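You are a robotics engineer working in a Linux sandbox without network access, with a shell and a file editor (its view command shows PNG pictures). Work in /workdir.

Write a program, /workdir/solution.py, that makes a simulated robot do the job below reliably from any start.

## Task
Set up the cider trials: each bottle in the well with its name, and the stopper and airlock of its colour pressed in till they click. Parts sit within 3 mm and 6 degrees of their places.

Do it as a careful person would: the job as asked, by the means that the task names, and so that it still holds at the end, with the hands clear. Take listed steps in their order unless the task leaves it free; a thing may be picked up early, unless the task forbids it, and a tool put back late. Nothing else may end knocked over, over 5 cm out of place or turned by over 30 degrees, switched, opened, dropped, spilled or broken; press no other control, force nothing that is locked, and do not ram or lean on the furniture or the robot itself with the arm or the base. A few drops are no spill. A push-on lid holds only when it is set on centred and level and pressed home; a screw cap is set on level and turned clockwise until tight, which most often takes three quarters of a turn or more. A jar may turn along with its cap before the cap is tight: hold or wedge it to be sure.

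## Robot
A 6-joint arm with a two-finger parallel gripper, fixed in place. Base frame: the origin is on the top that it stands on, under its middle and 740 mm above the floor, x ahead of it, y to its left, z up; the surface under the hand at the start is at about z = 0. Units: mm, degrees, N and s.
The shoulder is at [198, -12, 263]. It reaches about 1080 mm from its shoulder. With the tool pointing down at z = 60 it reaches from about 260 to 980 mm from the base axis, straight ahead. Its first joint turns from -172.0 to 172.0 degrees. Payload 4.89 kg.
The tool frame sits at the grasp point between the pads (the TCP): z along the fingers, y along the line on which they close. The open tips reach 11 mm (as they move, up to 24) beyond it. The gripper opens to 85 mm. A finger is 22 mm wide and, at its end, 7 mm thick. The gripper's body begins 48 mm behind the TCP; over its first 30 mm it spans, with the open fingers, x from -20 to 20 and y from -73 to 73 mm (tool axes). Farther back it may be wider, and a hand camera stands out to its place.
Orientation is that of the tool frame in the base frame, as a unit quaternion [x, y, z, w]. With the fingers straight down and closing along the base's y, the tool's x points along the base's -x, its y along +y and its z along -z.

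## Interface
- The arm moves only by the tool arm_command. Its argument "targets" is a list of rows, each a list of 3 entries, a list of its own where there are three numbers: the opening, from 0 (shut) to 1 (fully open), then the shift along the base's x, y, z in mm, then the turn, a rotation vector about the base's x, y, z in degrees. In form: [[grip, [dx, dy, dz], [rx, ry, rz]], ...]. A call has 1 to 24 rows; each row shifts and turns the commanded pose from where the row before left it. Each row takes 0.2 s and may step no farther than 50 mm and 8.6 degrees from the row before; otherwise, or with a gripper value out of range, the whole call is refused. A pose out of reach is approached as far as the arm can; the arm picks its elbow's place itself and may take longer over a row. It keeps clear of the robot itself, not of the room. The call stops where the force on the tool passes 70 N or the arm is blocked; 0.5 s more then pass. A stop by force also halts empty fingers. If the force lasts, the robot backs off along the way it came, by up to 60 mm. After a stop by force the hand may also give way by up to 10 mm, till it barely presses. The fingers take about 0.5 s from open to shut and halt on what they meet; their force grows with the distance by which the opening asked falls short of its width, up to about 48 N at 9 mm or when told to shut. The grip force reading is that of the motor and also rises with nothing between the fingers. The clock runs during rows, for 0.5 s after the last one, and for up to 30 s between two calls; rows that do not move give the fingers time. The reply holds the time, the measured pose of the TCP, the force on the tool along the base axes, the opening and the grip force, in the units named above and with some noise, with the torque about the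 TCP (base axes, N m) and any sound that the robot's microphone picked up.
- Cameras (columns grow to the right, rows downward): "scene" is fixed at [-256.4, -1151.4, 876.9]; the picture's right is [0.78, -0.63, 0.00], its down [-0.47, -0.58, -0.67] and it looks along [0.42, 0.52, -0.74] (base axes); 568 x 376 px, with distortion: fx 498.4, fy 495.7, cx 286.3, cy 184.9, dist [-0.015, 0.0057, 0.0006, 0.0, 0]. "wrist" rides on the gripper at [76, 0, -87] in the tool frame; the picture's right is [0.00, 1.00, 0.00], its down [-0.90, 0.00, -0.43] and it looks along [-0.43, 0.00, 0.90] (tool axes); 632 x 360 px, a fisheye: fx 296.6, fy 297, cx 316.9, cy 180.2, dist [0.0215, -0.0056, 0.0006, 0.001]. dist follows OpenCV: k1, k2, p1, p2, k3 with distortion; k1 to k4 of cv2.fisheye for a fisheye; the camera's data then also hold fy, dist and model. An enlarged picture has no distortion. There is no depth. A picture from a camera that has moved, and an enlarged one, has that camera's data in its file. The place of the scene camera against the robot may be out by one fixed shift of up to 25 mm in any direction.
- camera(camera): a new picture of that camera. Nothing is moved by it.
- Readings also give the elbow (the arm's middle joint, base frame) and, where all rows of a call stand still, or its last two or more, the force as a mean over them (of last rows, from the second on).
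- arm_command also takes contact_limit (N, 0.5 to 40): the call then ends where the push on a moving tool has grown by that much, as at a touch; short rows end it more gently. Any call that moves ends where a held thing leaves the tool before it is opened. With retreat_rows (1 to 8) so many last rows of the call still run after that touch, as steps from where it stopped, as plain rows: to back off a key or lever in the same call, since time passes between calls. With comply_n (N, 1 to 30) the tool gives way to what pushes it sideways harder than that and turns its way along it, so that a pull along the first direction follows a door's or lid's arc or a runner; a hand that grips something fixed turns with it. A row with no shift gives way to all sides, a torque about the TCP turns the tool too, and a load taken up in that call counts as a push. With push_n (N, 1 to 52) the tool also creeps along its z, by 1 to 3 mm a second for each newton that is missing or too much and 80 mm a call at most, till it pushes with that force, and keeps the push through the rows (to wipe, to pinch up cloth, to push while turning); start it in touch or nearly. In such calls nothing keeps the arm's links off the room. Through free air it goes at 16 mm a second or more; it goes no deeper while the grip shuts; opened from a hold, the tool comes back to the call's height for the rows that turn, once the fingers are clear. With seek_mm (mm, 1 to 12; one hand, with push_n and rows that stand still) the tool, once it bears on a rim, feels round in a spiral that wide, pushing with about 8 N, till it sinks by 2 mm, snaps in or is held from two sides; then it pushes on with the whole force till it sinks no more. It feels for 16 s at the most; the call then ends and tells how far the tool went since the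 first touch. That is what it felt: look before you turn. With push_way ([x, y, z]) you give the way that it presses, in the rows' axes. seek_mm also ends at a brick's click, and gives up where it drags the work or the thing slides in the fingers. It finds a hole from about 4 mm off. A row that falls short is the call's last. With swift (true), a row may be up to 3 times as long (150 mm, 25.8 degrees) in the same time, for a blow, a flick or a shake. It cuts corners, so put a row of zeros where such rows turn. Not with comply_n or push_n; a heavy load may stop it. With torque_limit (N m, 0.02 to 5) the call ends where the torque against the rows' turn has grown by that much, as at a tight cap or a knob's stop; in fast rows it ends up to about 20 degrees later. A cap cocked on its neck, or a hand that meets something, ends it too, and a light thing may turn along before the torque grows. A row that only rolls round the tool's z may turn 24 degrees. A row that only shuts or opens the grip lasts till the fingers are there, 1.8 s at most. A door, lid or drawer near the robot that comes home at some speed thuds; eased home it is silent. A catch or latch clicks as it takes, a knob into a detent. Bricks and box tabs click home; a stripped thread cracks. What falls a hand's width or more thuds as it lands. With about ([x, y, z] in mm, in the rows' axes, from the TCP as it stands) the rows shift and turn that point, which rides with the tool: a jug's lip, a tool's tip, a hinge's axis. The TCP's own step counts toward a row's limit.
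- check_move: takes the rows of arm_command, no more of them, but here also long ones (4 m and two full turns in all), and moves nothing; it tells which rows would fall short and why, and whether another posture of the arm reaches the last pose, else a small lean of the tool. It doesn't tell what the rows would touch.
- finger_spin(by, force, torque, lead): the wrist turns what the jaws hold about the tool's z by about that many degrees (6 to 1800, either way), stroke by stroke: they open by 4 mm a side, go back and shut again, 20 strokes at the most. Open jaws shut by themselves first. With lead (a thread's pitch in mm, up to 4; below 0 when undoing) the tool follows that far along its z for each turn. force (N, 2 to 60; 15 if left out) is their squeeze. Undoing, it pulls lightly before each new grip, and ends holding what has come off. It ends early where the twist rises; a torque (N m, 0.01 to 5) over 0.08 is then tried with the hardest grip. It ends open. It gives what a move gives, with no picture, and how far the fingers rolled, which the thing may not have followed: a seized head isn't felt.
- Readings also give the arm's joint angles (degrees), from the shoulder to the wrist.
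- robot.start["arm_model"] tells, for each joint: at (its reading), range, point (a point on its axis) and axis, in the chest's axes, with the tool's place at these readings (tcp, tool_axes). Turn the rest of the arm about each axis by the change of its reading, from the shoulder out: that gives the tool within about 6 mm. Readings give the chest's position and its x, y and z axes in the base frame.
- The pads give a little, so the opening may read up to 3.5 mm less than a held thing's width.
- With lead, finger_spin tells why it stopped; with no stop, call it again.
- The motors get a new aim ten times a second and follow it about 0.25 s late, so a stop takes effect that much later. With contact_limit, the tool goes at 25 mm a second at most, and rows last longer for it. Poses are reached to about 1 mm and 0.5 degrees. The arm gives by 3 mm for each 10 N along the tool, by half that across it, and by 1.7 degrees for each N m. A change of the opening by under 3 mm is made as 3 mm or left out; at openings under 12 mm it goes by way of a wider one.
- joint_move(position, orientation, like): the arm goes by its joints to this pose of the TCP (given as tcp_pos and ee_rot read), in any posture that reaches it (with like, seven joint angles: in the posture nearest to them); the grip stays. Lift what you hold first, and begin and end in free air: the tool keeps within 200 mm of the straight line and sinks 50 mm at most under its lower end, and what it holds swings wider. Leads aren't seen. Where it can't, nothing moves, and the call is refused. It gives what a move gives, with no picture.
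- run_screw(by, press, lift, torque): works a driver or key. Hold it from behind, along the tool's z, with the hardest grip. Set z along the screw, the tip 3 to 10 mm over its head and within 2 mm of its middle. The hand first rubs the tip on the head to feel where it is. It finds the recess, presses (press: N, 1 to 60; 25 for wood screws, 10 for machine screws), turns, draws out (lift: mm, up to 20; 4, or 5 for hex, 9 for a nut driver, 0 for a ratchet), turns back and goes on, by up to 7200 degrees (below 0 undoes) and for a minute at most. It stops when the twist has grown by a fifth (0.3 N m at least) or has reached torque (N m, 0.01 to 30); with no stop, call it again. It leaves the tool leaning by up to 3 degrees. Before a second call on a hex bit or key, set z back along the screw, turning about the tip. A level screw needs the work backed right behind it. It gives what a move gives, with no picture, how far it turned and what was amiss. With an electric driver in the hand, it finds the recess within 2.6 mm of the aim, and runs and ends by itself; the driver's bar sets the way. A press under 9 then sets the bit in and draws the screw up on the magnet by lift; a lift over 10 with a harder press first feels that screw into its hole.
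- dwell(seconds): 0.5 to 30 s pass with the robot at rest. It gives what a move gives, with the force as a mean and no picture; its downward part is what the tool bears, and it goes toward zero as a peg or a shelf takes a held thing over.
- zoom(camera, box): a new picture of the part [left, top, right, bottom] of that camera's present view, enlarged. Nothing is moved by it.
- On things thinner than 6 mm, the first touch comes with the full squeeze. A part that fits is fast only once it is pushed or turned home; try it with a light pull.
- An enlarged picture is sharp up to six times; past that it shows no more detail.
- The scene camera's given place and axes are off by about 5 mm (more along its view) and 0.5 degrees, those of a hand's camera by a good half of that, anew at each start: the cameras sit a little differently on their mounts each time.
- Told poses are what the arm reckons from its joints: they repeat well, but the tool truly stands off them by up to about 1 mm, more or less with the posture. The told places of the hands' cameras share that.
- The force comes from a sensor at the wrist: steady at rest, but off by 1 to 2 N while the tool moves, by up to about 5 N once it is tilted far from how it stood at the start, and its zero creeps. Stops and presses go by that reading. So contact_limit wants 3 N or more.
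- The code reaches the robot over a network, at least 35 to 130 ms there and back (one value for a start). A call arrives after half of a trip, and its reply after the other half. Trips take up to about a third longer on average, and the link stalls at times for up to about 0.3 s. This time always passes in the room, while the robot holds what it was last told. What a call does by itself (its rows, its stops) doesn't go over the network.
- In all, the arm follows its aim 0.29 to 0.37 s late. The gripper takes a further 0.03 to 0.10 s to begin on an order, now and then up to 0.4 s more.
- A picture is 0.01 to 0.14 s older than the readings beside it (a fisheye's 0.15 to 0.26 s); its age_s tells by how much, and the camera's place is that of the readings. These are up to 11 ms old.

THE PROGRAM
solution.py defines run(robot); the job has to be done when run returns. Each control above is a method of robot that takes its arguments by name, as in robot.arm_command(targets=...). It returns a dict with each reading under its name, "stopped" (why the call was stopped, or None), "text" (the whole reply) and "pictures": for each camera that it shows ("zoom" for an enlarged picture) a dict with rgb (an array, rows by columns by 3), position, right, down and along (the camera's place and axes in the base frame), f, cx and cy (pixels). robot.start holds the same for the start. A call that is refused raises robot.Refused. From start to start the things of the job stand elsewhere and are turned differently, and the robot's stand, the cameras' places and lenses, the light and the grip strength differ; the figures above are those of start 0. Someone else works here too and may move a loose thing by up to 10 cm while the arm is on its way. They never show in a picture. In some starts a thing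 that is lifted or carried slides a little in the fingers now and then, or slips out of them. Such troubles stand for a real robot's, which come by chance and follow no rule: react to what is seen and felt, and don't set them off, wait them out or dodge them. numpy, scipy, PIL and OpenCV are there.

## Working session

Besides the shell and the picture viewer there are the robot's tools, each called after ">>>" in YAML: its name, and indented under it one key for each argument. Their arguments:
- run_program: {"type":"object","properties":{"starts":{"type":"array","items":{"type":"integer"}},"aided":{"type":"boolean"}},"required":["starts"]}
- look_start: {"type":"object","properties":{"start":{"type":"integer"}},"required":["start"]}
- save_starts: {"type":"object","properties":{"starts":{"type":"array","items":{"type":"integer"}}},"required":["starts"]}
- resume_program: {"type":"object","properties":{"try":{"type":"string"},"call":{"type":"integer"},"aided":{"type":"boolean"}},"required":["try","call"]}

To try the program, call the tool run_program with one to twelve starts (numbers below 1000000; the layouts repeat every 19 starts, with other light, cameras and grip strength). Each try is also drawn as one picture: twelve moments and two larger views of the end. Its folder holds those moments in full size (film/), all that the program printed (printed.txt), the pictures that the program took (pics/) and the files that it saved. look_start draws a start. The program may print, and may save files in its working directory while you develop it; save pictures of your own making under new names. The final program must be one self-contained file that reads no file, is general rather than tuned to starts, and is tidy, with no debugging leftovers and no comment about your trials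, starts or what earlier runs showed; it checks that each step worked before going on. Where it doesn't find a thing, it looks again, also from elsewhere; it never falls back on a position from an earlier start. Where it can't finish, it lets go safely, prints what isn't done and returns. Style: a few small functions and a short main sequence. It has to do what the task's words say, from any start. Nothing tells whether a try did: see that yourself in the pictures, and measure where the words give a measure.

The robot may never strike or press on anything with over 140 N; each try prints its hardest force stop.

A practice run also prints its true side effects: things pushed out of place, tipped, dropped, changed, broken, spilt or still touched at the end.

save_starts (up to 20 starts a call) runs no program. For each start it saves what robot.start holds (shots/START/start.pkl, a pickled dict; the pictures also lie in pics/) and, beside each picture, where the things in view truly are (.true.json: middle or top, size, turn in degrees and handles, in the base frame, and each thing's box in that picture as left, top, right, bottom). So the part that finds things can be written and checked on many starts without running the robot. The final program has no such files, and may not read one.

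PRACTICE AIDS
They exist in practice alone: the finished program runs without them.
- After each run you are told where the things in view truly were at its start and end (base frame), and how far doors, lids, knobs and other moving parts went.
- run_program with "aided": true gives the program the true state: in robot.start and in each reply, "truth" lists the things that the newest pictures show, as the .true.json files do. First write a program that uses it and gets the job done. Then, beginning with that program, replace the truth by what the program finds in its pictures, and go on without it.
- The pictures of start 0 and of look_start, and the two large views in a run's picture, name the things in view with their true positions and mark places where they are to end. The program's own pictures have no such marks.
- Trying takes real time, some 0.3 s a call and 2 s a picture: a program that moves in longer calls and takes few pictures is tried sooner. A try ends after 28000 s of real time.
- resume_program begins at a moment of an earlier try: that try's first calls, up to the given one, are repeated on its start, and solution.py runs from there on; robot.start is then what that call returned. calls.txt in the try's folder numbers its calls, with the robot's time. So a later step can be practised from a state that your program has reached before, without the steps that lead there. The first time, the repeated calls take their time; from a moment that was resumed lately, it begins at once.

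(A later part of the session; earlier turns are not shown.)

```bash
cd /workdir && cat src/b_vision.py src/c_fit.py
```

```text
# ---------------------------------------------------------------- pictures

def ramp(value, low, high):
    return np.clip((value - low) / (high - low), 0, 1)


def blur(image, sigma):
    return cv2.GaussianBlur(image, (0, 0), sigma)


def wood_tone(rgb):
    """Logarithm of the table's colour, from a picture that the table fills for the most part."""
    logs = np.log(rgb.reshape(-1, 3) + 6.0)
    green, blue = logs[:, 1] - logs[:, 0], logs[:, 2] - logs[:, 0]
    return np.median(logs[(blue < -0.5) & (green > 0.55 * blue) & (logs[:, 0] > 4.2)], 0)


def colour_maps(rgb, wood):
    """Maps of what each pixel looks like, judged against the wood so that the light doesn't matter."""
    logs = np.log(blur(rgb.astype(np.float32), 0.7) + 6)
    green, blue = logs[..., 1] - logs[..., 0], logs[..., 2] - logs[..., 0]
    wood_green, wood_blue = (wood[1:] - wood[0]).astype(np.float32)
    hue = green - blue * wood_green / wood_blue
    light = logs[..., 1] - np.float32(wood[1])
    greenish = ramp(green, -0.13, -0.01)
    maps = {"red": ramp(-hue, 0.17, 0.32) * ramp(light - 1.8 * hue, -1.2, -0.8),
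            "yellow": ramp(hue + 0.06 * np.minimum(light + 0.4, 0), 0.03, 0.11) * ramp(-blue, 0.45, 0.8) * (1 - greenish),
            "green": ramp(hue, 0.1, 0.22) * greenish * ramp(logs[..., 1], 2.5, 3.0),
            "white": ramp(blue / wood_blue, 0.62, 0.45) * ramp(light, -0.3, 0.0),
            "dark": ramp(light, -0.35, -0.9), "shine": light, "shade": -light}
    core = ramp(abs(hue) / (cv2.dilate(abs(hue), np.ones((5, 5))) + 0.01), 0.25, 0.55)
    maps.update({colour: maps[colour] * core for colour in COLOURS})
    woody = ramp(abs(hue), 0.14, 0.08) * ramp(blue / wood_blue, 0.5, 0.65)
    maps["coloured"] = np.maximum.reduce([maps[colour] for colour in COLOURS])
    maps["knobbly"] = ramp(blur(np.maximum(light - blur(light, 2.5), 0) * cv2.erode(woody, None), 3), 0.01, 0.06)
    return maps


class View:
    """An undistorted picture and the place that it was taken from."""

    def __init__(self, picture, wood=None, mount=np.eye(4)):
        self.rgb, self.focal = picture["rgb"], picture["f"]
        self.middle = np.array([picture["cx"], picture["cy"]])
        self.told = frame(np.asarray(picture["position"]), picture["along"], picture["right"])
        self.mount, self.smooth = mount, blur(self.rgb.astype(np.float32), 0.8)
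        self.maps = colour_maps(self.rgb, wood_tone(self.rgb) if wood is None else wood)
        self.clear = self.blanked(np.ones(self.rgb.shape[:2], np.uint8), picture.get("fingers", ()))
        self.clear[[0, -1]] = self.clear[:, [0, -1]] = 0

    @property
    def eye(self):
        return (self.told @ self.mount)[:3, 3]

    def project(self, points):
        pose = self.told @ self.mount
        local = (points - pose[:3, 3]) @ pose[:3, :3]
        return self.middle + self.focal * local[..., :2] / np.maximum(local[..., 2:], 1)

    def scale(self, points):
        """Pixels to the millimetre at these points."""
        return self.focal / np.maximum((points - self.eye) @ self.told[:3, 2], 20)

    def cells(self, points):
        column, row = np.moveaxis(self.project(points) + 0.5, -1, 0)
        return np.clip(row, 0, self.rgb.shape[0] - 1).astype(int), np.clip(column, 0, self.rgb.shape[1] - 1).astype(int)

    def shows(self, points):
        return self.clear[self.cells(points)] > 0

    def blanked(self, image, bodies):
        image = image.copy()
        for points in bodies:
            if np.all((points - self.eye) @ self.told[:3, 2] > 30):
                cv2.fillConvexPoly(image, cv2.convexHull(np.int32(self.project(points).round())), 0)
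        return image

    def without(self, name, bodies):
        """The same view with these convex bodies blanked out in one map."""
        view = copy.copy(self)
        view.maps = {**self.maps, name: self.blanked(self.maps[name], bodies)}
        return view

    def sample(self, name, points):
        """The map's values at these points, and whether the picture shows them."""
        cells = self.cells(points)
        return self.maps[name][cells] * self.clear[cells], self.clear[cells]


def mean_over(views, name, points):
    values, seen = np.sum([view.sample(name, points) for view in views], 0)
    return values / np.maximum(seen, 1)


# ---------------------------------------------------------------- searching pictures for a shape

SEARCH_ORDER = (BOTTLE, AIRLOCK, STOPPER)


def best_guesses(score, guesses, spread, count):
    """Climbs from the best distinct guesses (rows of place and direction); gives them best first."""
    marks = np.concatenate([score(batch) for batch in np.array_split(guesses, len(guesses) // 4000 + 1)])
    starts = []
    while len(starts) < count and marks.max() > -np.inf:
        starts.append(guesses[np.argmax(marks)])
        alike = (np.linalg.norm(guesses[:, :3] - starts[-1][:3], axis=1) < 3 * spread[0])
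        marks[alike & (guesses[:, 3:] @ starts[-1][3:] > 0.6)] = -np.inf
    best, random = np.array(starts), np.random.default_rng(0)
    for step in 0.78 ** np.arange(10):
        trials = best[:, None] + step * np.array(spread) * random.normal(size=(len(best), 60, 6))
        trials[:, 0], trials[..., 3:] = best, unit(trials[..., 3:])
        marks = score(trials.reshape(-1, 6)).reshape(len(best), -1)
        best = trials[np.arange(len(best)), marks.argmax(1)]
    order = np.argsort(-marks.max(1))
    return best[order], marks.max(1)[order]


def plate_corners(x, margin=0.0):
    return grid((-1, 1), (-1, 1), [0]) * (*np.add(PLATE_HALF, margin), 0) + (x, PLATE_OFFSET, PLATE_TOP)


def plate_points(x):
    return grid(x + np.array([-32, -16, 0, 16, 32]), PLATE_OFFSET + np.array([-9, 9]), [RACK_TOP])


def leaflet_points(across, up):
    return grid(across, up) @ np.array([[1, 0, 0], [0, LEAFLET_LEAN / LEAFLET_HEIGHT, 1]])


# Looks of the fixtures in their own frames: (map, weight, points).
LOOKS = {
    "rack": [("coloured", 1.0, np.vstack([plate_points(x) for x in WELLS])),
             ("coloured", -0.7, grid((-133, -45, 45, 133), (-53, -25, 25), [RACK_TOP])),
             ("dark", 0.5, np.vstack([circle(16, (x, 0, RACK_TOP), 5) for x in WELLS])),
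             ("white", -1.0, grid((-110, -40, 40, 110), (-100, 75), [0]))],
    "leaflet": [("white", 0.6, leaflet_points(np.linspace(-203, 203, 12), (6, 60, 130, 200, 255))),
                ("white", 0.4, leaflet_points(np.linspace(-204, 204, 14), [5])),
                ("white", -0.6, grid(np.linspace(-200, 200, 12), (-6, -25), [0])),
                ("white", -0.4, leaflet_points((-230, -216, 216, 230), (5, 25, 50)))],
    "board": [("knobbly", 0.7, np.array([boss[:3] for boss in BOSSES])),
              ("knobbly", -0.3, grid((-115, -60, 0, 60, 115), (-75, 75), [0])),
              ("shine", 0.8, np.vstack([circle((r + hole) / 2, (x, y, z), 5) for x, y, z, r, hole in BOSSES])),
              ("dark", 0.5, np.array([boss[:3] for boss in BOSSES[::2]])),
              ("dark", -0.6, grid((-80, -27, 27, 80), (-45, 0, 45), [BOARD_TOP]))],
}


def find_fixture(name, views, around, span, step):
    """The pose of the rack, the leaflet or the board near a point, and how well it matches."""
    def score(guesses, looks=LOOKS[name]):
        poses = frame(guesses[:, :3], UP, guesses[:, 3:])
        return sum(weight * mean_over(views, look, apply(poses, points)).mean(1) for look, weight, points in looks)

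    reach = np.arange(-span, span + 1, step)
    spots = grid(around[0] + reach, around[1] + reach, [0], np.arange(0, 360, 10))
    guesses = np.hstack([spots[:, :3], heading(spots[:, 3])])
    look, _, points = LOOKS[name][0]
    rough = score(guesses, [(look, 1, points[::len(points) // 6])])
    best, marks = best_guesses(score, guesses[np.argsort(-rough)[:6000]], (step / 2, step / 2, 0, 0.07, 0.07, 0), 16)
    return frame(best[0, :3], UP, best[0, 3:]), marks[0]


def well_colours(views, rack):
    """Which well has which name, told by the colour of its plate."""
    match = {(colour, x): mean_over(views, colour, apply(rack, plate_points(x))).mean()
             for colour in COLOURS for x in WELLS}
    order = max(itertools.permutations(WELLS), key=lambda xs: sum(match[pair] for pair in zip(COLOURS, xs)))
    return dict(zip(COLOURS, order))


@lru_cache
def stencils(kind):
    """For each 10 degrees of viewing angle: points and weights, + on the part's colour and - beside it."""
    size, count, random = 100, 70, np.random.default_rng(0)
    points, weights = np.zeros((19, 2 * count, 3)), np.zeros((19, 2 * count))
    discs = [(h, np.interp(h, *np.transpose(rings)), 1 + coloured) for coloured, *rings in kind.pieces
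             for h in np.arange(rings[0][0], rings[-1][0], 0.5)]
    discs += [(kind.half_length, kind.hole[1], 1)] if kind.hole else []
    for index, view_angle in enumerate(np.radians(np.arange(0, 181, 10))):
        cos, sin = np.cos(view_angle), np.sin(view_angle)
        paint, depth = np.zeros((2, 2 * size, 2 * size), np.float32)
        for h, r, value in sorted(discs, key=lambda disc: disc[0] * cos):
            for image, grow, fill in ((paint, 0, value), (depth, 7, h * cos)):
                axes = (round(r * abs(cos) + grow), round(r + grow))
                cv2.ellipse(image, (round(size + h * sin), size), axes, 0, 0, 360, float(fill), -1)
        inside = cv2.erode((paint == 2).astype(np.uint8), None) > 0
        gap = cv2.distanceTransform((paint != 2).astype(np.uint8), cv2.DIST_L2, 3)
        if inside.sum() > 150:
            rows, columns = np.hstack([np.array(np.nonzero(area))[:, random.choice(area.sum(), count, False)]
                                       for area in (inside, (gap > 1) & (gap < 6.5))])
            points[index] = np.column_stack([columns - size, rows - size, depth[rows, columns]])
            weights[index] = np.repeat([1, -1], count) / count
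    return points, weights


def lowest_point(kind, centres, axes):
    heights, radii = kind.rings.T
    upright = axes[:, 2:]
    return centres[:, 2] + (heights * upright - radii * np.sqrt(np.maximum(1 - upright ** 2, 0))).min(1)


def likeness(kind, colour, views, guesses):
    """How well a part at each guess would explain the colour in the pictures, 1 at the most."""
    points, weights = stencils(kind)
    centres, axes = guesses[:, :3], guesses[:, 3:]
    total, count = 0, 0.25
    for view in views:
        toward = unit(view.eye - centres)
        index = np.round(angle(toward, axes) / 10).astype(int)
        values, seen = view.sample(colour, apply(frame(centres, toward, axes + 1e-4), points[index]))
        counts = (seen.mean(1) > 0.85) & (weights[index, 0] > 0)
        total, count = total + counts * np.sum(values * weights[index], 1), count + counts
    return total / count


def resting_guesses(kind, spots):
    """Each spot with the part upright, upside down, leaning and lying in all directions."""
    tilts = (0, 90) if kind is BOTTLE else (0, 50, 90, 130, 180)
    axes = np.array([np.sin(np.radians(tilt)) * heading(yaw) + np.cos(np.radians(tilt)) * UP
                     for tilt in tilts for yaw in (np.arange(0.0, 360, 30) if tilt % 180 else np.zeros(1))])
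    guesses = np.hstack([np.repeat(spots, len(axes), 0), np.tile(axes, (len(spots), 1))])
    floor = lowest_point(kind, guesses[:, :3], guesses[:, 3:])
    return guesses[(floor > -8) & (floor < RACK_TOP + 8)]


def likely_spots(kind, colour, views, around, span):
    """Points near a place that every picture shows in the part's colour, or as a bottle's glass."""
    reach = np.arange(-span, span + 1, 7)
    spots = grid(around[0] + reach, around[1] + reach, (15, 25, 36, 48))
    if kind is not BOTTLE:
        return spots[mean_over(views, colour, spots) > 0.5]
    upright = grid(around[0] + reach, around[1] + reach, [kind.half_length])
    labels = spots[(spots[:, 2] == 25) & (mean_over(views, colour, spots) > 0.5)][::3]
    lying = (labels[:, None] + circle(25, 3 * UP, 6)).reshape(-1, 3)
    return np.vstack([upright[mean_over(views, "dark", upright + 45 * UP) > 0.6], lying])


def same_colour(kind, colour, world):
    """Known bodies that could be mistaken for the part: its name plate and the larger parts of its colour."""
    bodies = [apply(world.fixtures["rack"], plate_corners(world.wells[colour], 1.5))]
    for other in SEARCH_ORDER[:SEARCH_ORDER.index(kind)]:
        if (other, colour) in world.parts:
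            pose = world.parts[other, colour].pose
            bodies += [apply(pose, piece_points(piece)) for piece in other.pieces if piece[0]]
    return bodies


def guess_part(kind, colour, views, world, around, span):
    """Likely places of a part near a point, best first, each with its mark."""
    def score(guesses):
        centres, axes = guesses[:, :3], guesses[:, 3:]
        floor = lowest_point(kind, centres, axes)
        intrusion = np.maximum(kind.rings[:, 1].max() - 4 - world.distance(centres), 0)
        mark = likeness(kind, colour, views, guesses) - 0.03 * intrusion - np.maximum(0.002 * floor, -0.02 * floor)
        if kind is BOTTLE:
            glass = mean_over(views, "dark", centres[:, None] + np.array([[28], [45], [60]]) * axes[:, None])
            mark += 0.5 * (glass.mean(1) - 1) - 0.6 * abs(axes[:, 2]) * np.hypot(axes[:, 0], axes[:, 1])
        return mark

    spots = likely_spots(kind, colour, views, around, span)
    guesses = resting_guesses(kind, spots[world.distance(spots) > 8])
    if not len(guesses):
        return []
    best, marks = best_guesses(score, guesses, (5, 5, 3, 0.2, 0.2, 0.2), 10)
    return [(Part(kind, colour, frame(guess[:3], guess[3:])), mark) for guess, mark in zip(best, marks)]


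def guess_seated(home, views):
    """Likely places of a part that stands in its seat, be it home, proud or crooked, each with its mark."""
    score, half = partial(likeness, *home.key, views), home.kind.half_length
    axes = unit(grid((0, -0.4, 0.4), (0, -0.4, 0.4), [1]))
    guesses = np.vstack([np.hstack([home.centre + (rise - half) * UP + half * axes, axes])
                         for rise in (0, home.kind.entry / 2, home.kind.entry)])
    best, _ = best_guesses(score, guesses, (2, 2, 2, 0.1, 0.1, 0.1), 2)
    best = np.vstack([guesses[0], best])
    return [(home.at(frame(guess[:3], guess[3:])), mark) for guess, mark in zip(best, score(best))]


# ---------------------------------------------------------------- fitting an outline to a picture's edges

def motion(step):
    """The pose that shifts by the first three numbers and turns by the last three."""
    return shifted(turned(step[..., 3:]), step[..., :3])


def rim(view, points):
    """The boundary of a convex body as the view sees it: points on it and their outward directions."""
    pixels = view.project(points)
    order = cv2.convexHull(pixels.astype(np.float32), returnPoints=False)[:, 0]
    order = np.append(order, order[0])
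    sides = np.diff(pixels[order], axis=0)
    run = np.r_[0, np.cumsum(np.linalg.norm(sides, axis=1))]
    along = np.arange(0.5, run[-1], max(1.5 * view.scale(points[0]), 2))
    spots = np.column_stack([np.interp(along, run, column) for column in points[order].T])
    return spots, unit(sides[np.searchsorted(run, along) - 1] @ ((0, -1), (1, 0)))


def label_edge(bottle, view, height, outward):
    """The stretch of the label's upper or lower edge that faces the view."""
    middle = bottle.centre + height * bottle.axis
    points, normals = rim(view, apply(bottle.pose, circle(BOTTLE.rings[:, 1].max(), height * UP, 64)))
    front = angle(points - middle, view.eye - points) < 82
    away = view.project(points + outward * bottle.axis) - view.project(points)
    return bottle.colour, points[front], (normals * np.sign(np.sum(normals * away, 1, keepdims=True)))[front]


def part_outline(part, pose, view):
    """The part's silhouette and its opening as stretches of (look inside, points, outward directions)."""
    part = part.at(pose)
    rims = [rim(view, apply(part.pose, piece_points(piece))) for piece in part.kind.pieces]
    stretches = []
    for piece, (points, normals) in zip(part.kind.pieces, rims):
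        beside = view.project(points) + 0.6 * view.scale(part.centre) * normals
        free = np.all([np.sum((beside[:, None] - view.project(others)) * outward, -1).max(1) > 0
                       for others, outward in rims], 0)
        stretches.append((part.colour if piece[0] else "shade", points[free], normals[free]))
    if part.kind is BOTTLE:
        (low, _), (high, _) = BOTTLE.pieces[1][1:]
        stretches[:1] = label_edge(part, view, low, -1), label_edge(part, view, high, 1)
    if part.kind.hole and angle(part.axis, view.eye - part.centre) < 48:
        height, radius = part.kind.hole
        stretches.append(("shade", *rim(view, apply(part.pose, circle(radius, height * UP, 48)))))
    return stretches


def pinched_outline(part, tool, squash, pose, view):
    """The outline of a part that the jaws have made narrower by this ratio."""
    axes, bulge = frame(pose[:3, 3], tool[:3, 2], tool[:3, 0]), squash ** -0.2
    return part_outline(part, axes @ np.diag([bulge, squash, bulge, 1]) @ np.linalg.inv(axes) @ pose, view)


def fixture_outline(name, wells, pose, view):
    """The flat markings and faces by which a fixture is measured."""
    if name == "rack":
        faces = [(colour, plate_corners(x)) for colour, x in wells.items()]
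        faces += [("shine", circle(RIM_RADIUS, (x, 0, PLATE_TOP), 64)) for x in WELLS]
    elif name == "board":
        faces = [("shine", grid((-1, 1), (-1, 1), [1]) * (*BOARD_HALF, BOARD_TOP))]
        for x, y, top, radius, hole in BOSSES:
            faces += [("shine", circle(radius, (x, y, top), 32)), ("shade", circle(hole, (x, y, top), 32))]
    else:
        faces = [("white", leaflet_points((-LEAFLET_HALF_WIDTH, LEAFLET_HALF_WIDTH), (1, 120)))]
    faces = [(look, apply(pose, points)) for look, points in faces]
    return [(look, *rim(view, points)) for look, points in faces if view.scale(points).max() < view.focal / 60]


def crossings(view, look, points, normals, reach):
    """Edges with this look on their inner side: which point each is near, its offset in mm, its strength."""
    scale = view.scale(points)
    stride = max(scale.mean() / 3, 1)
    count = int(reach * scale.mean() / stride) + 4
    steps = np.arange(-count, count + 1) * stride
    spots = (view.project(points)[:, None] + steps[:, None] * normals[:, None]).astype(np.float32)
    rgb, inside = (cv2.remap(image, spots, None, cv2.INTER_LINEAR, borderMode=cv2.BORDER_REPLICATE)
                   for image in (view.smooth, view.maps[look]))
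    slope = np.linalg.norm(rgb[:, 2:] - rgb[:, :-2], axis=-1)
    before, here, after = slope[:, 1:-3], slope[:, 2:-2], slope[:, 3:-1]
    strength = (ramp(here / (np.linalg.norm(rgb[:, 3:-3], axis=-1) + 40), 0.02, 0.16) * (here > before) * (here >= after)
                * ramp(inside[:, :-6] + inside[:, 1:-5] - inside[:, 5:-1] - inside[:, 6:], 0.2, 0.9))
    offset = steps[3:-3] + stride * (before - after) / np.minimum(2 * (before + after) - 4 * here, -1e-6)
    index, step = np.nonzero(strength)
    return index, offset[index, step] / scale[index], strength[index, step]


def sensitivity(view, points, normals, pivot):
    """How far each point moves along its normal for a motion of the thing and for one of the camera."""
    camera = view.told @ view.mount
    local = apply(np.linalg.inv(camera), points)
    push = np.column_stack([normals, -np.sum(normals * local[:, :2], 1) / local[:, 2]])
    pull, lever = push @ camera[:3, :3].T @ pivot[:3, :3], apply(np.linalg.inv(pivot), points)
    return np.hstack([pull, np.radians(np.cross(lever, pull)), -push, -np.radians(np.cross(local, push))])


def gather_edges(views, outline, pose, pivot, world, reach):
    slopes, edges, count = [np.zeros((0, 12))], [np.zeros((3, 0))], 0
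    for view in views:
        for look, points, normals in outline(pose, view):
            seen = view.shows(points) & ~world.hides(points, view.eye)
            if seen.any():
                index, offset, strength = crossings(view, look, points[seen], normals[seen], reach)
                slopes.append(sensitivity(view, points[seen], normals[seen], pivot))
                edges.append([index + count, offset, strength])
                count += seen.sum()
    index, offset, strength = np.hstack(edges)
    return np.vstack(slopes), index.astype(int), offset, strength


def fit_outline(views, outline, pose, world, spread, reach, pivot=None, mount_spread=(1e-3,) * 6):
    """Moves the pose, and the camera on its mount, till the outline lies on edges.

    The spreads say how far each may plausibly move (mm and degrees, in the pivot's axes).
    Gives the new pose and the share of the visible outline that lies on an edge.
    """
    pivot = pose if pivot is None else pivot
    first, mount, state = np.linalg.inv(pivot) @ pose, views[0].mount, np.zeros(12)
    stiffness = 1 / np.r_[spread, mount_spread] ** 2
    for width in np.geomspace(reach / 2, 0.5, 7):
        slopes, index, offset, strength = gather_edges(views, outline, pose, pivot @ motion(state[:6]), world, 3 * width)
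        step = np.zeros(12)
        for _ in range(4):
            pull = strength * np.exp(-0.5 * ((offset - (slopes @ step)[index]) / width) ** 2)
            total, moment = (np.bincount(index, values, len(slopes)) for values in (pull, pull * offset))
            trust = 1 / (total + 0.2) / (1 + width ** 2)
            step = np.linalg.solve(slopes.T * total * trust @ slopes + np.diag(stiffness),
                                   slopes.T @ (moment * trust) - stiffness * state)
        state += step
        pose = pivot @ motion(state[:6]) @ first
        for view in views:
            view.mount = mount @ motion(state[6:])
    return pose, np.sum(total > 0.15) / (len(slopes) + 10)


def fit_part(part, views, world, spread=(10, 10, 10, 20, 20, 20), reach=6, pivot=None):
    others = world.changed(drop=[part])
    pose, support = fit_outline(views, partial(part_outline, part), part.pose, others, spread, reach, pivot)
    return part.at(pose), support


def fit_fixture(name, pose, views, world, reach=10, spread=(20, 20, 0.7, 0.2, 0.2, 5), **options):
    others = replace(world, fixtures={key: value for key, value in world.fixtures.items() if key != name})
    return fit_outline(views, partial(fixture_outline, name, world.wells), pose, others, spread, reach, **options)


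def at_rest(part):
    """The part set exactly upright, and on the table, where it is so within what a fit can tell."""
    pose = frame(part.centre, UP, part.pose[:3, 0]) if angle(part.axis, UP) < 9 else part.pose
    floor = lowest_point(part.kind, pose[None, :3, 3], pose[None, :3, 2])[0]
    return part.at(shifted(pose, -floor * UP) if floor < 3 else pose)


def colouring(part, views):
    return likeness(part.kind, part.colour, views, np.r_[part.centre, part.axis][None])[0]


def find_part(kind, colour, views, world, around, span):
    """The place near a point that best explains both colour and edges: (part, mark), 1 at the most."""
    world = world.changed(drop=[Part(kind, colour, None)])
    blanked = [view.without(colour, same_colour(kind, colour, world)) for view in views]
    guesses = guess_part(kind, colour, blanked, world, around, span)
    least = max([0.2] + [mark - 0.2 for _, mark in guesses])
    if np.abs(world.home(kind, colour).centre - around)[:2].max() < span:
        guesses += guess_seated(world.home(kind, colour), blanked)
    best = None, 0
    for guess, mark in guesses:
        if mark > least:
            part, support = fit_part(guess, views, world)
            hovering = np.clip(world.distance(part.surface()).min() - 3, 0, 10)
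            mark = (support + colouring(part, blanked)) / 2 - 0.012 * hovering
            best = max(best, (at_rest(part), mark), key=lambda pair: pair[1])
    return best
```

```bash
cd /workdir && cat src/d_arm.py src/e_plan.py src/f_look.py
```

```text
# ---------------------------------------------------------------- driving the arm and its camera

STILL = np.zeros((1, 6))
AIM = 20.0      # what is looked at lies this far above the camera's axis, clear of the fingers


def difference(start, end):
    """The shift and the turn that lead from one pose to the other."""
    turn = Rotation.from_matrix(end[..., :3, :3] @ np.swapaxes(start[..., :3, :3], -1, -2))
    return np.concatenate([end[..., :3, 3] - start[..., :3, 3], turn.as_rotvec(degrees=True)], -1)


def rows_needed(steps, stride=46.0):
    return np.maximum(np.linalg.norm(steps[..., :3], axis=-1) / stride, np.linalg.norm(steps[..., 3:], axis=-1) / 8)


def split(step, stride=46.0):
    count = int(rows_needed(step, stride)) + 1
    return np.tile(step / count, (count, 1))


class Arm:
    """The arm with its hand camera, and what they last reported."""

    def __init__(self, robot):
        self.robot, self.opening, self.clicks = robot, FULL_OPENING, 0
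        self.lens = robot.camera(camera="wrist")["pictures"]["wrist"]
        self.note(robot.start)

    def note(self, reply):
        self.pose = shifted(turned(Rotation.from_quat(reply["ee_rot"]).as_rotvec(degrees=True)), reply["tcp_pos"])
        self.joints = np.delete(reply["joint angles"], 2)
        self.force = np.array(reply.get("mean force", reply["contact_force"]))
        self.width = reply["gripper_width"]
        self.holding = reply["grasp_force"] > 3 and self.width > 10
        self.blocked = "blocked" in str(reply.get("stopped"))
        self.clicks += "snap" in str(reply.get("heard"))

    def send(self, steps, **options):
        """Runs the steps; tells whether they ran to their end."""
        rows = [[self.opening / FULL_OPENING, step[:3].tolist(), step[3:].tolist()] for step in steps]
        for first in range(0, len(rows), 24):
            reply = self.robot.arm_command(targets=rows[first:first + 24], **options)
            self.note(reply)
            if reply["stopped"] or "out of reach" in reply["text"]:
                return False
        return True

    def rest(self, rows=3):
        self.send(np.repeat(STILL, rows, 0))

    def set_jaws(self, opening):
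        self.opening = float(np.clip(opening, 0, FULL_OPENING))
        self.rest()

    def move(self, pose, stride=46.0, **options):
        """Goes straight to the pose; tells whether it got there."""
        return self.send(np.vstack([split(difference(self.pose, pose), stride), STILL]), **options)

    def settle(self, pose):
        """Goes straight to a pose in free air and trims what is left."""
        for _ in range(3):
            if not self.move(pose, 25):
                raise Trouble("the hand was stopped")
            if np.abs(difference(self.pose, pose)).max() < 0.5:
                return

    def follow(self, route):
        poses = [self.pose]
        for start, end in zip(route, route[1:]):
            fine = forward(np.linspace(start, end, 21))[0]
            count = int(np.ceil(20 * rows_needed(difference(fine[:-1], fine[1:])).max() - 0.01))
            poses += list(forward(np.linspace(start, end, count + 1))[0][1:])
        steps = [split(difference(a, b), 49) for a, b in zip(poses, poses[1:])]
        if not self.send(np.vstack(steps + [STILL])):
            if self.blocked:
                reached = np.argmin(rows_needed(difference(self.pose, np.array(poses))))
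                self.move(poses[max(reached - 1, 0)], 20)
            raise Trouble("the arm was stopped on its way")

    def picture(self, point, radius):
        """An enlarged picture of the hand camera that shows a ball round the point."""
        camera = self.pose @ CAMERA
        x, y, z = (point - camera[:3, 3]) @ camera[:3, :3]
        off_axis = np.arctan2(np.hypot(x, y), z) * unit(np.array([x, y]))
        middle = np.array([self.lens["cx"], self.lens["cy"]]) + self.lens["f"] * off_axis
        half = max(self.lens["f"] * np.arctan(radius / np.linalg.norm((x, y, z))), 40)
        size = np.array(self.lens["rgb"].shape[1::-1])
        box = np.r_[np.clip(middle - half, 0, size - 40), np.clip(middle + half, 40, size)]
        picture = self.robot.zoom(camera="wrist", box=[int(edge) for edge in box])["pictures"]["zoom"]
        return {**picture, "fingers": [apply(self.pose, hull) for hull in finger_hulls(self.width)]}


def vantage_points(world, joints, points, distance, wanted=UP, right=None, apart=()):
    """Postures, best first, from which the camera sees the points from about the wanted direction."""
    centre = points.mean(0)
    leans = grid(*[np.arange(-60, 61, 10)] * 2)
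    directions = unit(np.column_stack([np.tan(np.radians(leans)), np.ones(len(leans))]))
    eyes = centre + distance * directions
    cost = angle(directions, wanted) + 120 * world.hides(points, eyes[:, None]).mean(1)
    for eye in apart:
        cost += 4 * np.maximum(32 - angle(directions, eye - centre), 0)
    rights = heading(np.arange(0.0, 360, 20))
    cameras = frame(eyes[:, None], -directions[:, None], rights) @ turned((-AIM, 0, 0))
    postures = inverse(cameras @ np.linalg.inv(CAMERA))
    cost = cost[:, None] + 0.1 * np.abs(postures - joints).max(-1) + (0 if right is None else 0.4 * angle(rights, right))
    best = np.argsort(cost, axis=None)[:np.isfinite(cost).sum()][:900]
    postures, eyes = postures.reshape(-1, 6)[best], eyes[best // len(rights)]
    _, balls, radii = forward(postures)
    sight = np.linspace(eyes, centre, 12, axis=1)[:, 1:, None]
    unblocked = (np.linalg.norm(sight - balls[:, None], axis=-1) - radii).min((1, 2)) > 35
    return postures[unblocked & (clearance(replace(world, floor=CRUISE_HEIGHT), postures, FULL_OPENING) > 26)]


# ---------------------------------------------------------------- choosing a grasp

ROLLS = turned(np.outer(np.arange(0, 360, 15), UP))
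BACK_OFF, HOVER, SHOVE = 55.0, 30.0, 85.0
EASY = 45.0     # a transfer that costs no more than this is good enough


@dataclass(frozen=True, eq=False)
class Grasp:
    """Where the hand is when it takes a part or lets go of it, and how wide it opens there."""
    cost: float
    tool: np.ndarray
    width: float
    opening: float


@lru_cache
def grips(kind, hold):
    """Batches, best first, of tool poses in the part's frame that pinch this stretch of it, with their costs."""
    radius, low, high = hold
    tip = tip_reach(2 * radius)
    lean, height, depth = grid(np.arange(-180, 180, 10), np.linspace(low - 3, high + 3, 7), (4, 7, 11)).T
    along = heading(lean)[:, (1, 2, 0)] * (1, 1, -1)
    tools = frame(np.outer(height, UP) + (depth - tip)[:, None] * along, along, np.cross((0, 1, 0), along))
    x, _, z = np.moveaxis(apply(np.linalg.inv(tools), np.outer(np.arange(low, high), UP)), -1, 0)
    contact = ramp(np.minimum.reduce([11 - abs(x), tip - z, z - tip + 37]), 0, 7).sum(1)
    sweep = grid(np.arange(-13, 14, 2), [radius + 0.3], tip - np.arange(-2, 60, 2), [0])
    balls = np.vstack([sweep, hand_balls(2 * radius + 0.6)])
    gaps = Part(kind, "", np.eye(4)).distance(apply(tools, balls[:, :3])) - balls[:, 3]
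    end_on = ramp(angle((tools @ CAMERA)[:, :3, 3], UP) - 12 * (kind is AIRLOCK), 30, 12)
    seat_out_of_sight = (lean > 55) | (lean < -95)
    cost = 50 / np.clip(contact, 1, 15) + 8 * end_on + 3 * seat_out_of_sight + (kind is BOTTLE) * 0.3 * abs(lean)
    order = [index for index in np.argsort(cost) if contact[index] > 2.5 and gaps[index].min() > 0]
    return [(tools[batch], cost[batch]) for batch in np.array_split(order, len(order) // 120 + 1)]


def crowding(world, tools, shifts, opening, least):
    """A cost for each tool pose that grows as the gaps on its way shrink, infinite if one is below the least."""
    gaps = np.array([clearance(world, inverse(shifted(tools, shift)), opening) for shift in shifts])
    return np.where(gaps.min(0) > least, np.sum(16 / np.maximum(gaps, 1) + 8 * np.maximum(1 - gaps, 0), 0), np.inf)


def access(world, part, in_part, width, least=1.2):
    """For each grip the best grasp round the part's axis, with room to open, to back off and to lift."""
    world = world.changed(drop=[part])
    tools = part.pose @ ROLLS @ in_part[:, None]
    joints = inverse(tools)
    cost = (0.08 * angle(tools[..., :3, 2], -UP) + 6 * ramp(joints[..., 2], 40, 8)
            + 6 * ramp(abs(joints[..., 4] - 80), 35, 60) + 3 * ramp(abs(joints[..., 5]), 140, 170))
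    cost = np.where(np.isnan(cost), np.inf, cost)
    for lifts in ([0], [25, part.kind.entry + HOVER + 15]):
        live = np.isfinite(cost)
        cost[live] += crowding(world, tools[live], np.outer(lifts, UP), width, least)
    live = np.isfinite(cost) & (cost <= np.sort(cost)[:, 7:8])
    backs = np.multiply.outer((0, -20, -BACK_OFF), tools[live][:, :3, 2])
    plays, extra = np.array([16, 10, 6]), np.full((3, *cost.shape), np.inf)
    extra[:, live] = [60 / play + crowding(world, tools[live], backs, width + play, least) for play in plays]
    cost += extra.min(0)
    return [Grasp(cost[best], tools[best], width, width + plays[extra.argmin(0)[best]])
            for best in enumerate(cost.argmin(1))]


def best_transfer(world, part, targets):
    """The best grasp for taking the part to one of the targets: (cost, grasp, target)."""
    best = np.inf, None, None
    for hold in part.kind.holds:
        if best[0] < EASY or abs(hold[1] * np.hypot(*part.axis[:2])) > 45:
            continue
        for in_part, costs in grips(part.kind, hold):
            picks = access(world, part, in_part, 2 * hold[0]) if costs[0] + 12 < best[0] else []
            usable = [index for index, pick in enumerate(picks) if costs[index] + pick.cost + 5 < best[0]]
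            for target in targets if usable else ():
                for index, place in zip(usable, access(world, target, in_part[usable], 2 * hold[0])):
                    if costs[index] + picks[index].cost + place.cost < best[0]:
                        best = costs[index] + picks[index].cost + place.cost, picks[index], target
    return best


def spare_places(world, part):
    """Ways to set the part down on the two clearest patches of table that the arm reaches with ease."""
    others = replace(world.changed(drop=[part]), floor=-np.inf)
    spots = apply(world.fixtures["rack"], grid(np.arange(-300, 381, 20), np.arange(-220, 141, 20), [20]))
    away = (spots - SHOULDER)[:, :2]
    marks = (np.minimum(others.distance(spots), 110) - 0.15 * np.maximum(abs(np.hypot(*away.T) - 600) - 80, 0)
             - 0.3 * np.maximum(-away[:, 0], 0) - 0.03 * np.linalg.norm(spots - part.centre, axis=1))
    first = spots[np.argmax(marks)]
    second = spots[np.argmax(marks - 100 * (np.linalg.norm(spots - first, axis=1) < 150))]
    upright = [(part.kind.half_length, UP)]
    lying = [(part.kind.rings[:, 1].max(), heading(yaw)) for yaw in np.arange(0.0, 360, 90)]
    stances = {BOTTLE: upright, STOPPER: upright + lying, AIRLOCK: lying}[part.kind]
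    return [part.at(frame((*spot[:2], height), axis)) for spot in (first, second) for height, axis in stances]


def best_shove(world, part):
    """Where the shut fingertips come down beside a part, and the way that they push it into the open."""
    others, surface = world.changed(drop=[part]), part.surface()
    things = replace(others, floor=-np.inf)
    leans = unit(np.vstack([-UP, circle(0.3, -UP, 8), circle(0.7, -UP, 8)]))
    hands = (frame(-TIP * leans, leans)[:, None] @ ROLLS[::2]).reshape(-1, 4, 4)
    best = np.inf, None, None
    for way in circle(SHOVE, 0, 16):
        room = [things.distance(surface + share * way).min() for share in (0, 0.25, 0.5, 0.75, 1)]
        overhead = things.distance((part.centre + way + 100 * UP)[None])[0]
        gain = min(room[-1], 50) + 0.5 * min(overhead, 120) - 5 * (min(room[0], 5) - min(*room, 5))
        behind = ((surface - part.centre) @ unit(way)).min() - 15
        tools = shifted(hands, np.r_[part.centre[:2], surface[:, 2].min() + 10] + behind * unit(way))
        cost = (crowding(world, tools, [0 * UP, 25 * UP, BACK_OFF * UP], 0, 1.2) - gain
                + crowding(others, tools, [way / 3, way * 2 / 3, way, way + BACK_OFF * UP], 0, 1.2))
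        best = min(best, (cost.min(), tools[cost.argmin()], way), key=lambda shove: shove[0])
    if best[0] == np.inf:
        raise Trouble("the fingers can't get at it")
    return best[1:]


# ---------------------------------------------------------------- keeping track of the table

SURVEY = ((-280, 0.2), (-130, -0.35), (20, 0.2), (170, -0.35), (320, 0.2))      # place along the rack, lean
RACK_LOOKS = (((0.45, 0), 90), ((0, -0.45), 180), ((-0.45, 0), 270), ((0, 0.2), 0))     # lean, turn
MOUNT_SPREAD = (3, 3, 4, 0.5, 0.5, 0.5)
SURE = {BOTTLE: 0.42, STOPPER: 0.55, AIRLOCK: 0.5}      # least mark of a part that is seen from near by


class Bench:
    """The arm, and what it knows of the table."""

    def __init__(self, robot):
        self.arm, self.world = Arm(robot), World({}, {}, {})
        self.wood, self.mount, self.surveys = None, np.eye(4), 0
        self.held, self.held_width = None, 0.0      # the part in the fingers, in the tool's frame
        self.done, self.tries = set(), Counter()

    def note(self, part):
        self.world = self.world.changed(add=[part])
        return part

    def loose_parts(self):
        return [part for key, part in self.world.parts.items() if key not in self.done]

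    def in_hand(self):
        return self.held.at(self.arm.pose @ self.held.pose)

    def go(self, postures):
        """Goes to the first of the postures to which there is a free way."""
        for joints in postures[:6]:
            route = find_route(self.world, self.arm.joints, joints, self.arm.width, self.held)
            if route is not None:
                return self.arm.follow(route)
        raise Trouble("there is no free way for the arm")

    def view(self, point, radius):
        return View(self.arm.picture(point, radius), self.wood, self.mount)

    def face(self, points, distance, unhidden=(), **wishes):
        self.go(vantage_points(self.world.changed(drop=unhidden), self.arm.joints, points, distance, **wishes))


def sweep(bench):
    """Wide pictures along the table, each time from other directions."""
    rack, pictures, turn = bench.world.fixtures["rack"], [], bench.surveys
    bench.surveys += 1
    for x, lean in SURVEY:
        spot = apply(rack, np.array([[x, 0, 40.0]]))
        wanted = rack[:3, :3] @ (-x / 1500 + (0, 0.25, -0.25)[turn % 3], lean if turn % 2 == 0 else -0.15 - lean, 1)
        with suppress(Trouble):
            bench.face(spot, 560, wanted=wanted, right=-rack[:3, 0])
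            pictures.append(bench.arm.picture(spot[0], 450))
    if len(pictures) < 3:
        raise Trouble("the camera could not be brought over the table")
    bench.wood = wood_tone(np.vstack([picture["rgb"].reshape(-1, 3) for picture in pictures]))
    return [View(picture, bench.wood, bench.mount) for picture in pictures]


def measure_rack(bench, wide):
    """Measures the rack from all sides, and with it how the camera sits on its mount."""
    rack, close = bench.world.fixtures["rack"], []
    plates = apply(rack, grid(WELLS, [-30], [RACK_TOP]))
    for lean, turn in RACK_LOOKS:
        bench.face(plates, 340, wanted=rack[:3, :3] @ (*lean, 1), right=rack[:3, :3] @ heading(turn))
        close.append(bench.view(plates[1], 165))
    rack, _ = fit_fixture("rack", rack, close, bench.world, mount_spread=MOUNT_SPREAD)
    rack, support = fit_fixture("rack", rack, close + wide, bench.world, 6, mount_spread=MOUNT_SPREAD)
    if support < 0.6:
        raise Trouble("the rack was not made out")
    bench.world.fixtures["rack"], bench.mount = rack, close[0].mount


def find_fixtures(bench, views):
    for name, span, step, reach in (("leaflet", 500, 20, 20), ("board", 420, 10, 10)):
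        pose, _ = find_fixture(name, views, bench.world.fixtures["rack"][:3, 3], span, step)
        pose, support = fit_fixture(name, pose, views, bench.world, reach)
        if support > 0.25:
            bench.world.fixtures[name] = pose


def find_parts(bench, views):
    for kind, colour in itertools.product(SEARCH_ORDER, COLOURS):
        if (kind, colour) not in bench.done:
            part, mark = find_part(kind, colour, views, bench.world, bench.world.fixtures["rack"][:3, 3], 520)
            bench.world = bench.world.changed(drop=[Part(kind, colour, None)])
            if mark > SURE[kind] - 0.15:
                bench.note(part)


def survey(bench):
    """Finds everything anew that is not home yet."""
    views = sweep(bench)
    find_fixtures(bench, views)
    find_parts(bench, views)


def find_rack(bench):
    """Finds the rack with the scene camera, then with the hand camera; gives the wide pictures."""
    scene = View(bench.arm.robot.camera(camera="scene")["pictures"]["scene"])
    axis = scene.told[:3, 2]
    rack, _ = find_fixture("rack", [scene], scene.eye - axis * scene.eye[2] / axis[2], 400, 14)
    bench.world = World({"rack": rack, "leaflet": find_fixture("leaflet", [scene], rack[:3, 3], 500, 20)[0]}, {}, {})
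    views = sweep(bench)
    rack, _ = find_fixture("rack", views, rack[:3, 3], 150 * bench.surveys, 12)
    bench.world = World({**bench.world.fixtures, "rack": rack}, {}, well_colours(views, rack))
    find_fixtures(bench, views)
    measure_rack(bench, views)
    return views


def first_survey(bench):
    for _ in range(3):
        try:
            views = find_rack(bench)
        except Trouble as trouble:
            print(f"Looking again: {trouble}")
        else:
            find_fixtures(bench, views)
            return find_parts(bench, views)
    raise Trouble("the rack was not found")


def has_moved(part, view, world):
    """Whether the picture shows the part's known place, and the part isn't there."""
    points = part.surface()
    if np.mean(view.shows(points) & ~world.changed(drop=[part]).hides(points, view.eye)) < 0.8:
        return False
    return fit_part(part, [view], world, (3, 3, 2, 4, 4, 4), 4)[1] < 0.22


def look_closely(bench, part, least_mark):
    """Measures a part from two sides: (the part if it is still there, whether things round it have moved)."""
    views, eyes = [], [part.centre + UP] if part.centre[2] > 60 else []
    for _ in range(2):
        bench.face(part.surface()[::3], 290 + part.kind.half_length / 2, [part], apart=eyes)
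        views.append(bench.view(part.centre, part.kind.half_length + 45))
        eyes.append(views[-1].eye)
    around = bench.view(part.centre, 260)
    found, mark = find_part(part.kind, part.colour, views, bench.world, part.centre, 35)
    if mark < least_mark:
        return None, True
    bench.note(found)
    return found, any(has_moved(other, around, bench.world) for other in bench.loose_parts() if other is not found)


def locate(bench, kind, colour):
    """The part as it lies now; the whole table is searched again if it or a neighbour has gone."""
    for attempt in range(3):
        expected = bench.world.parts.get((kind, colour), bench.world.home(kind, colour))
        part, unsettled = look_closely(bench, expected, SURE[kind] - 0.05 * attempt)
        if part is not None and (attempt or not unsettled):
            return part
        survey(bench)
    raise Trouble("it was not found")
```

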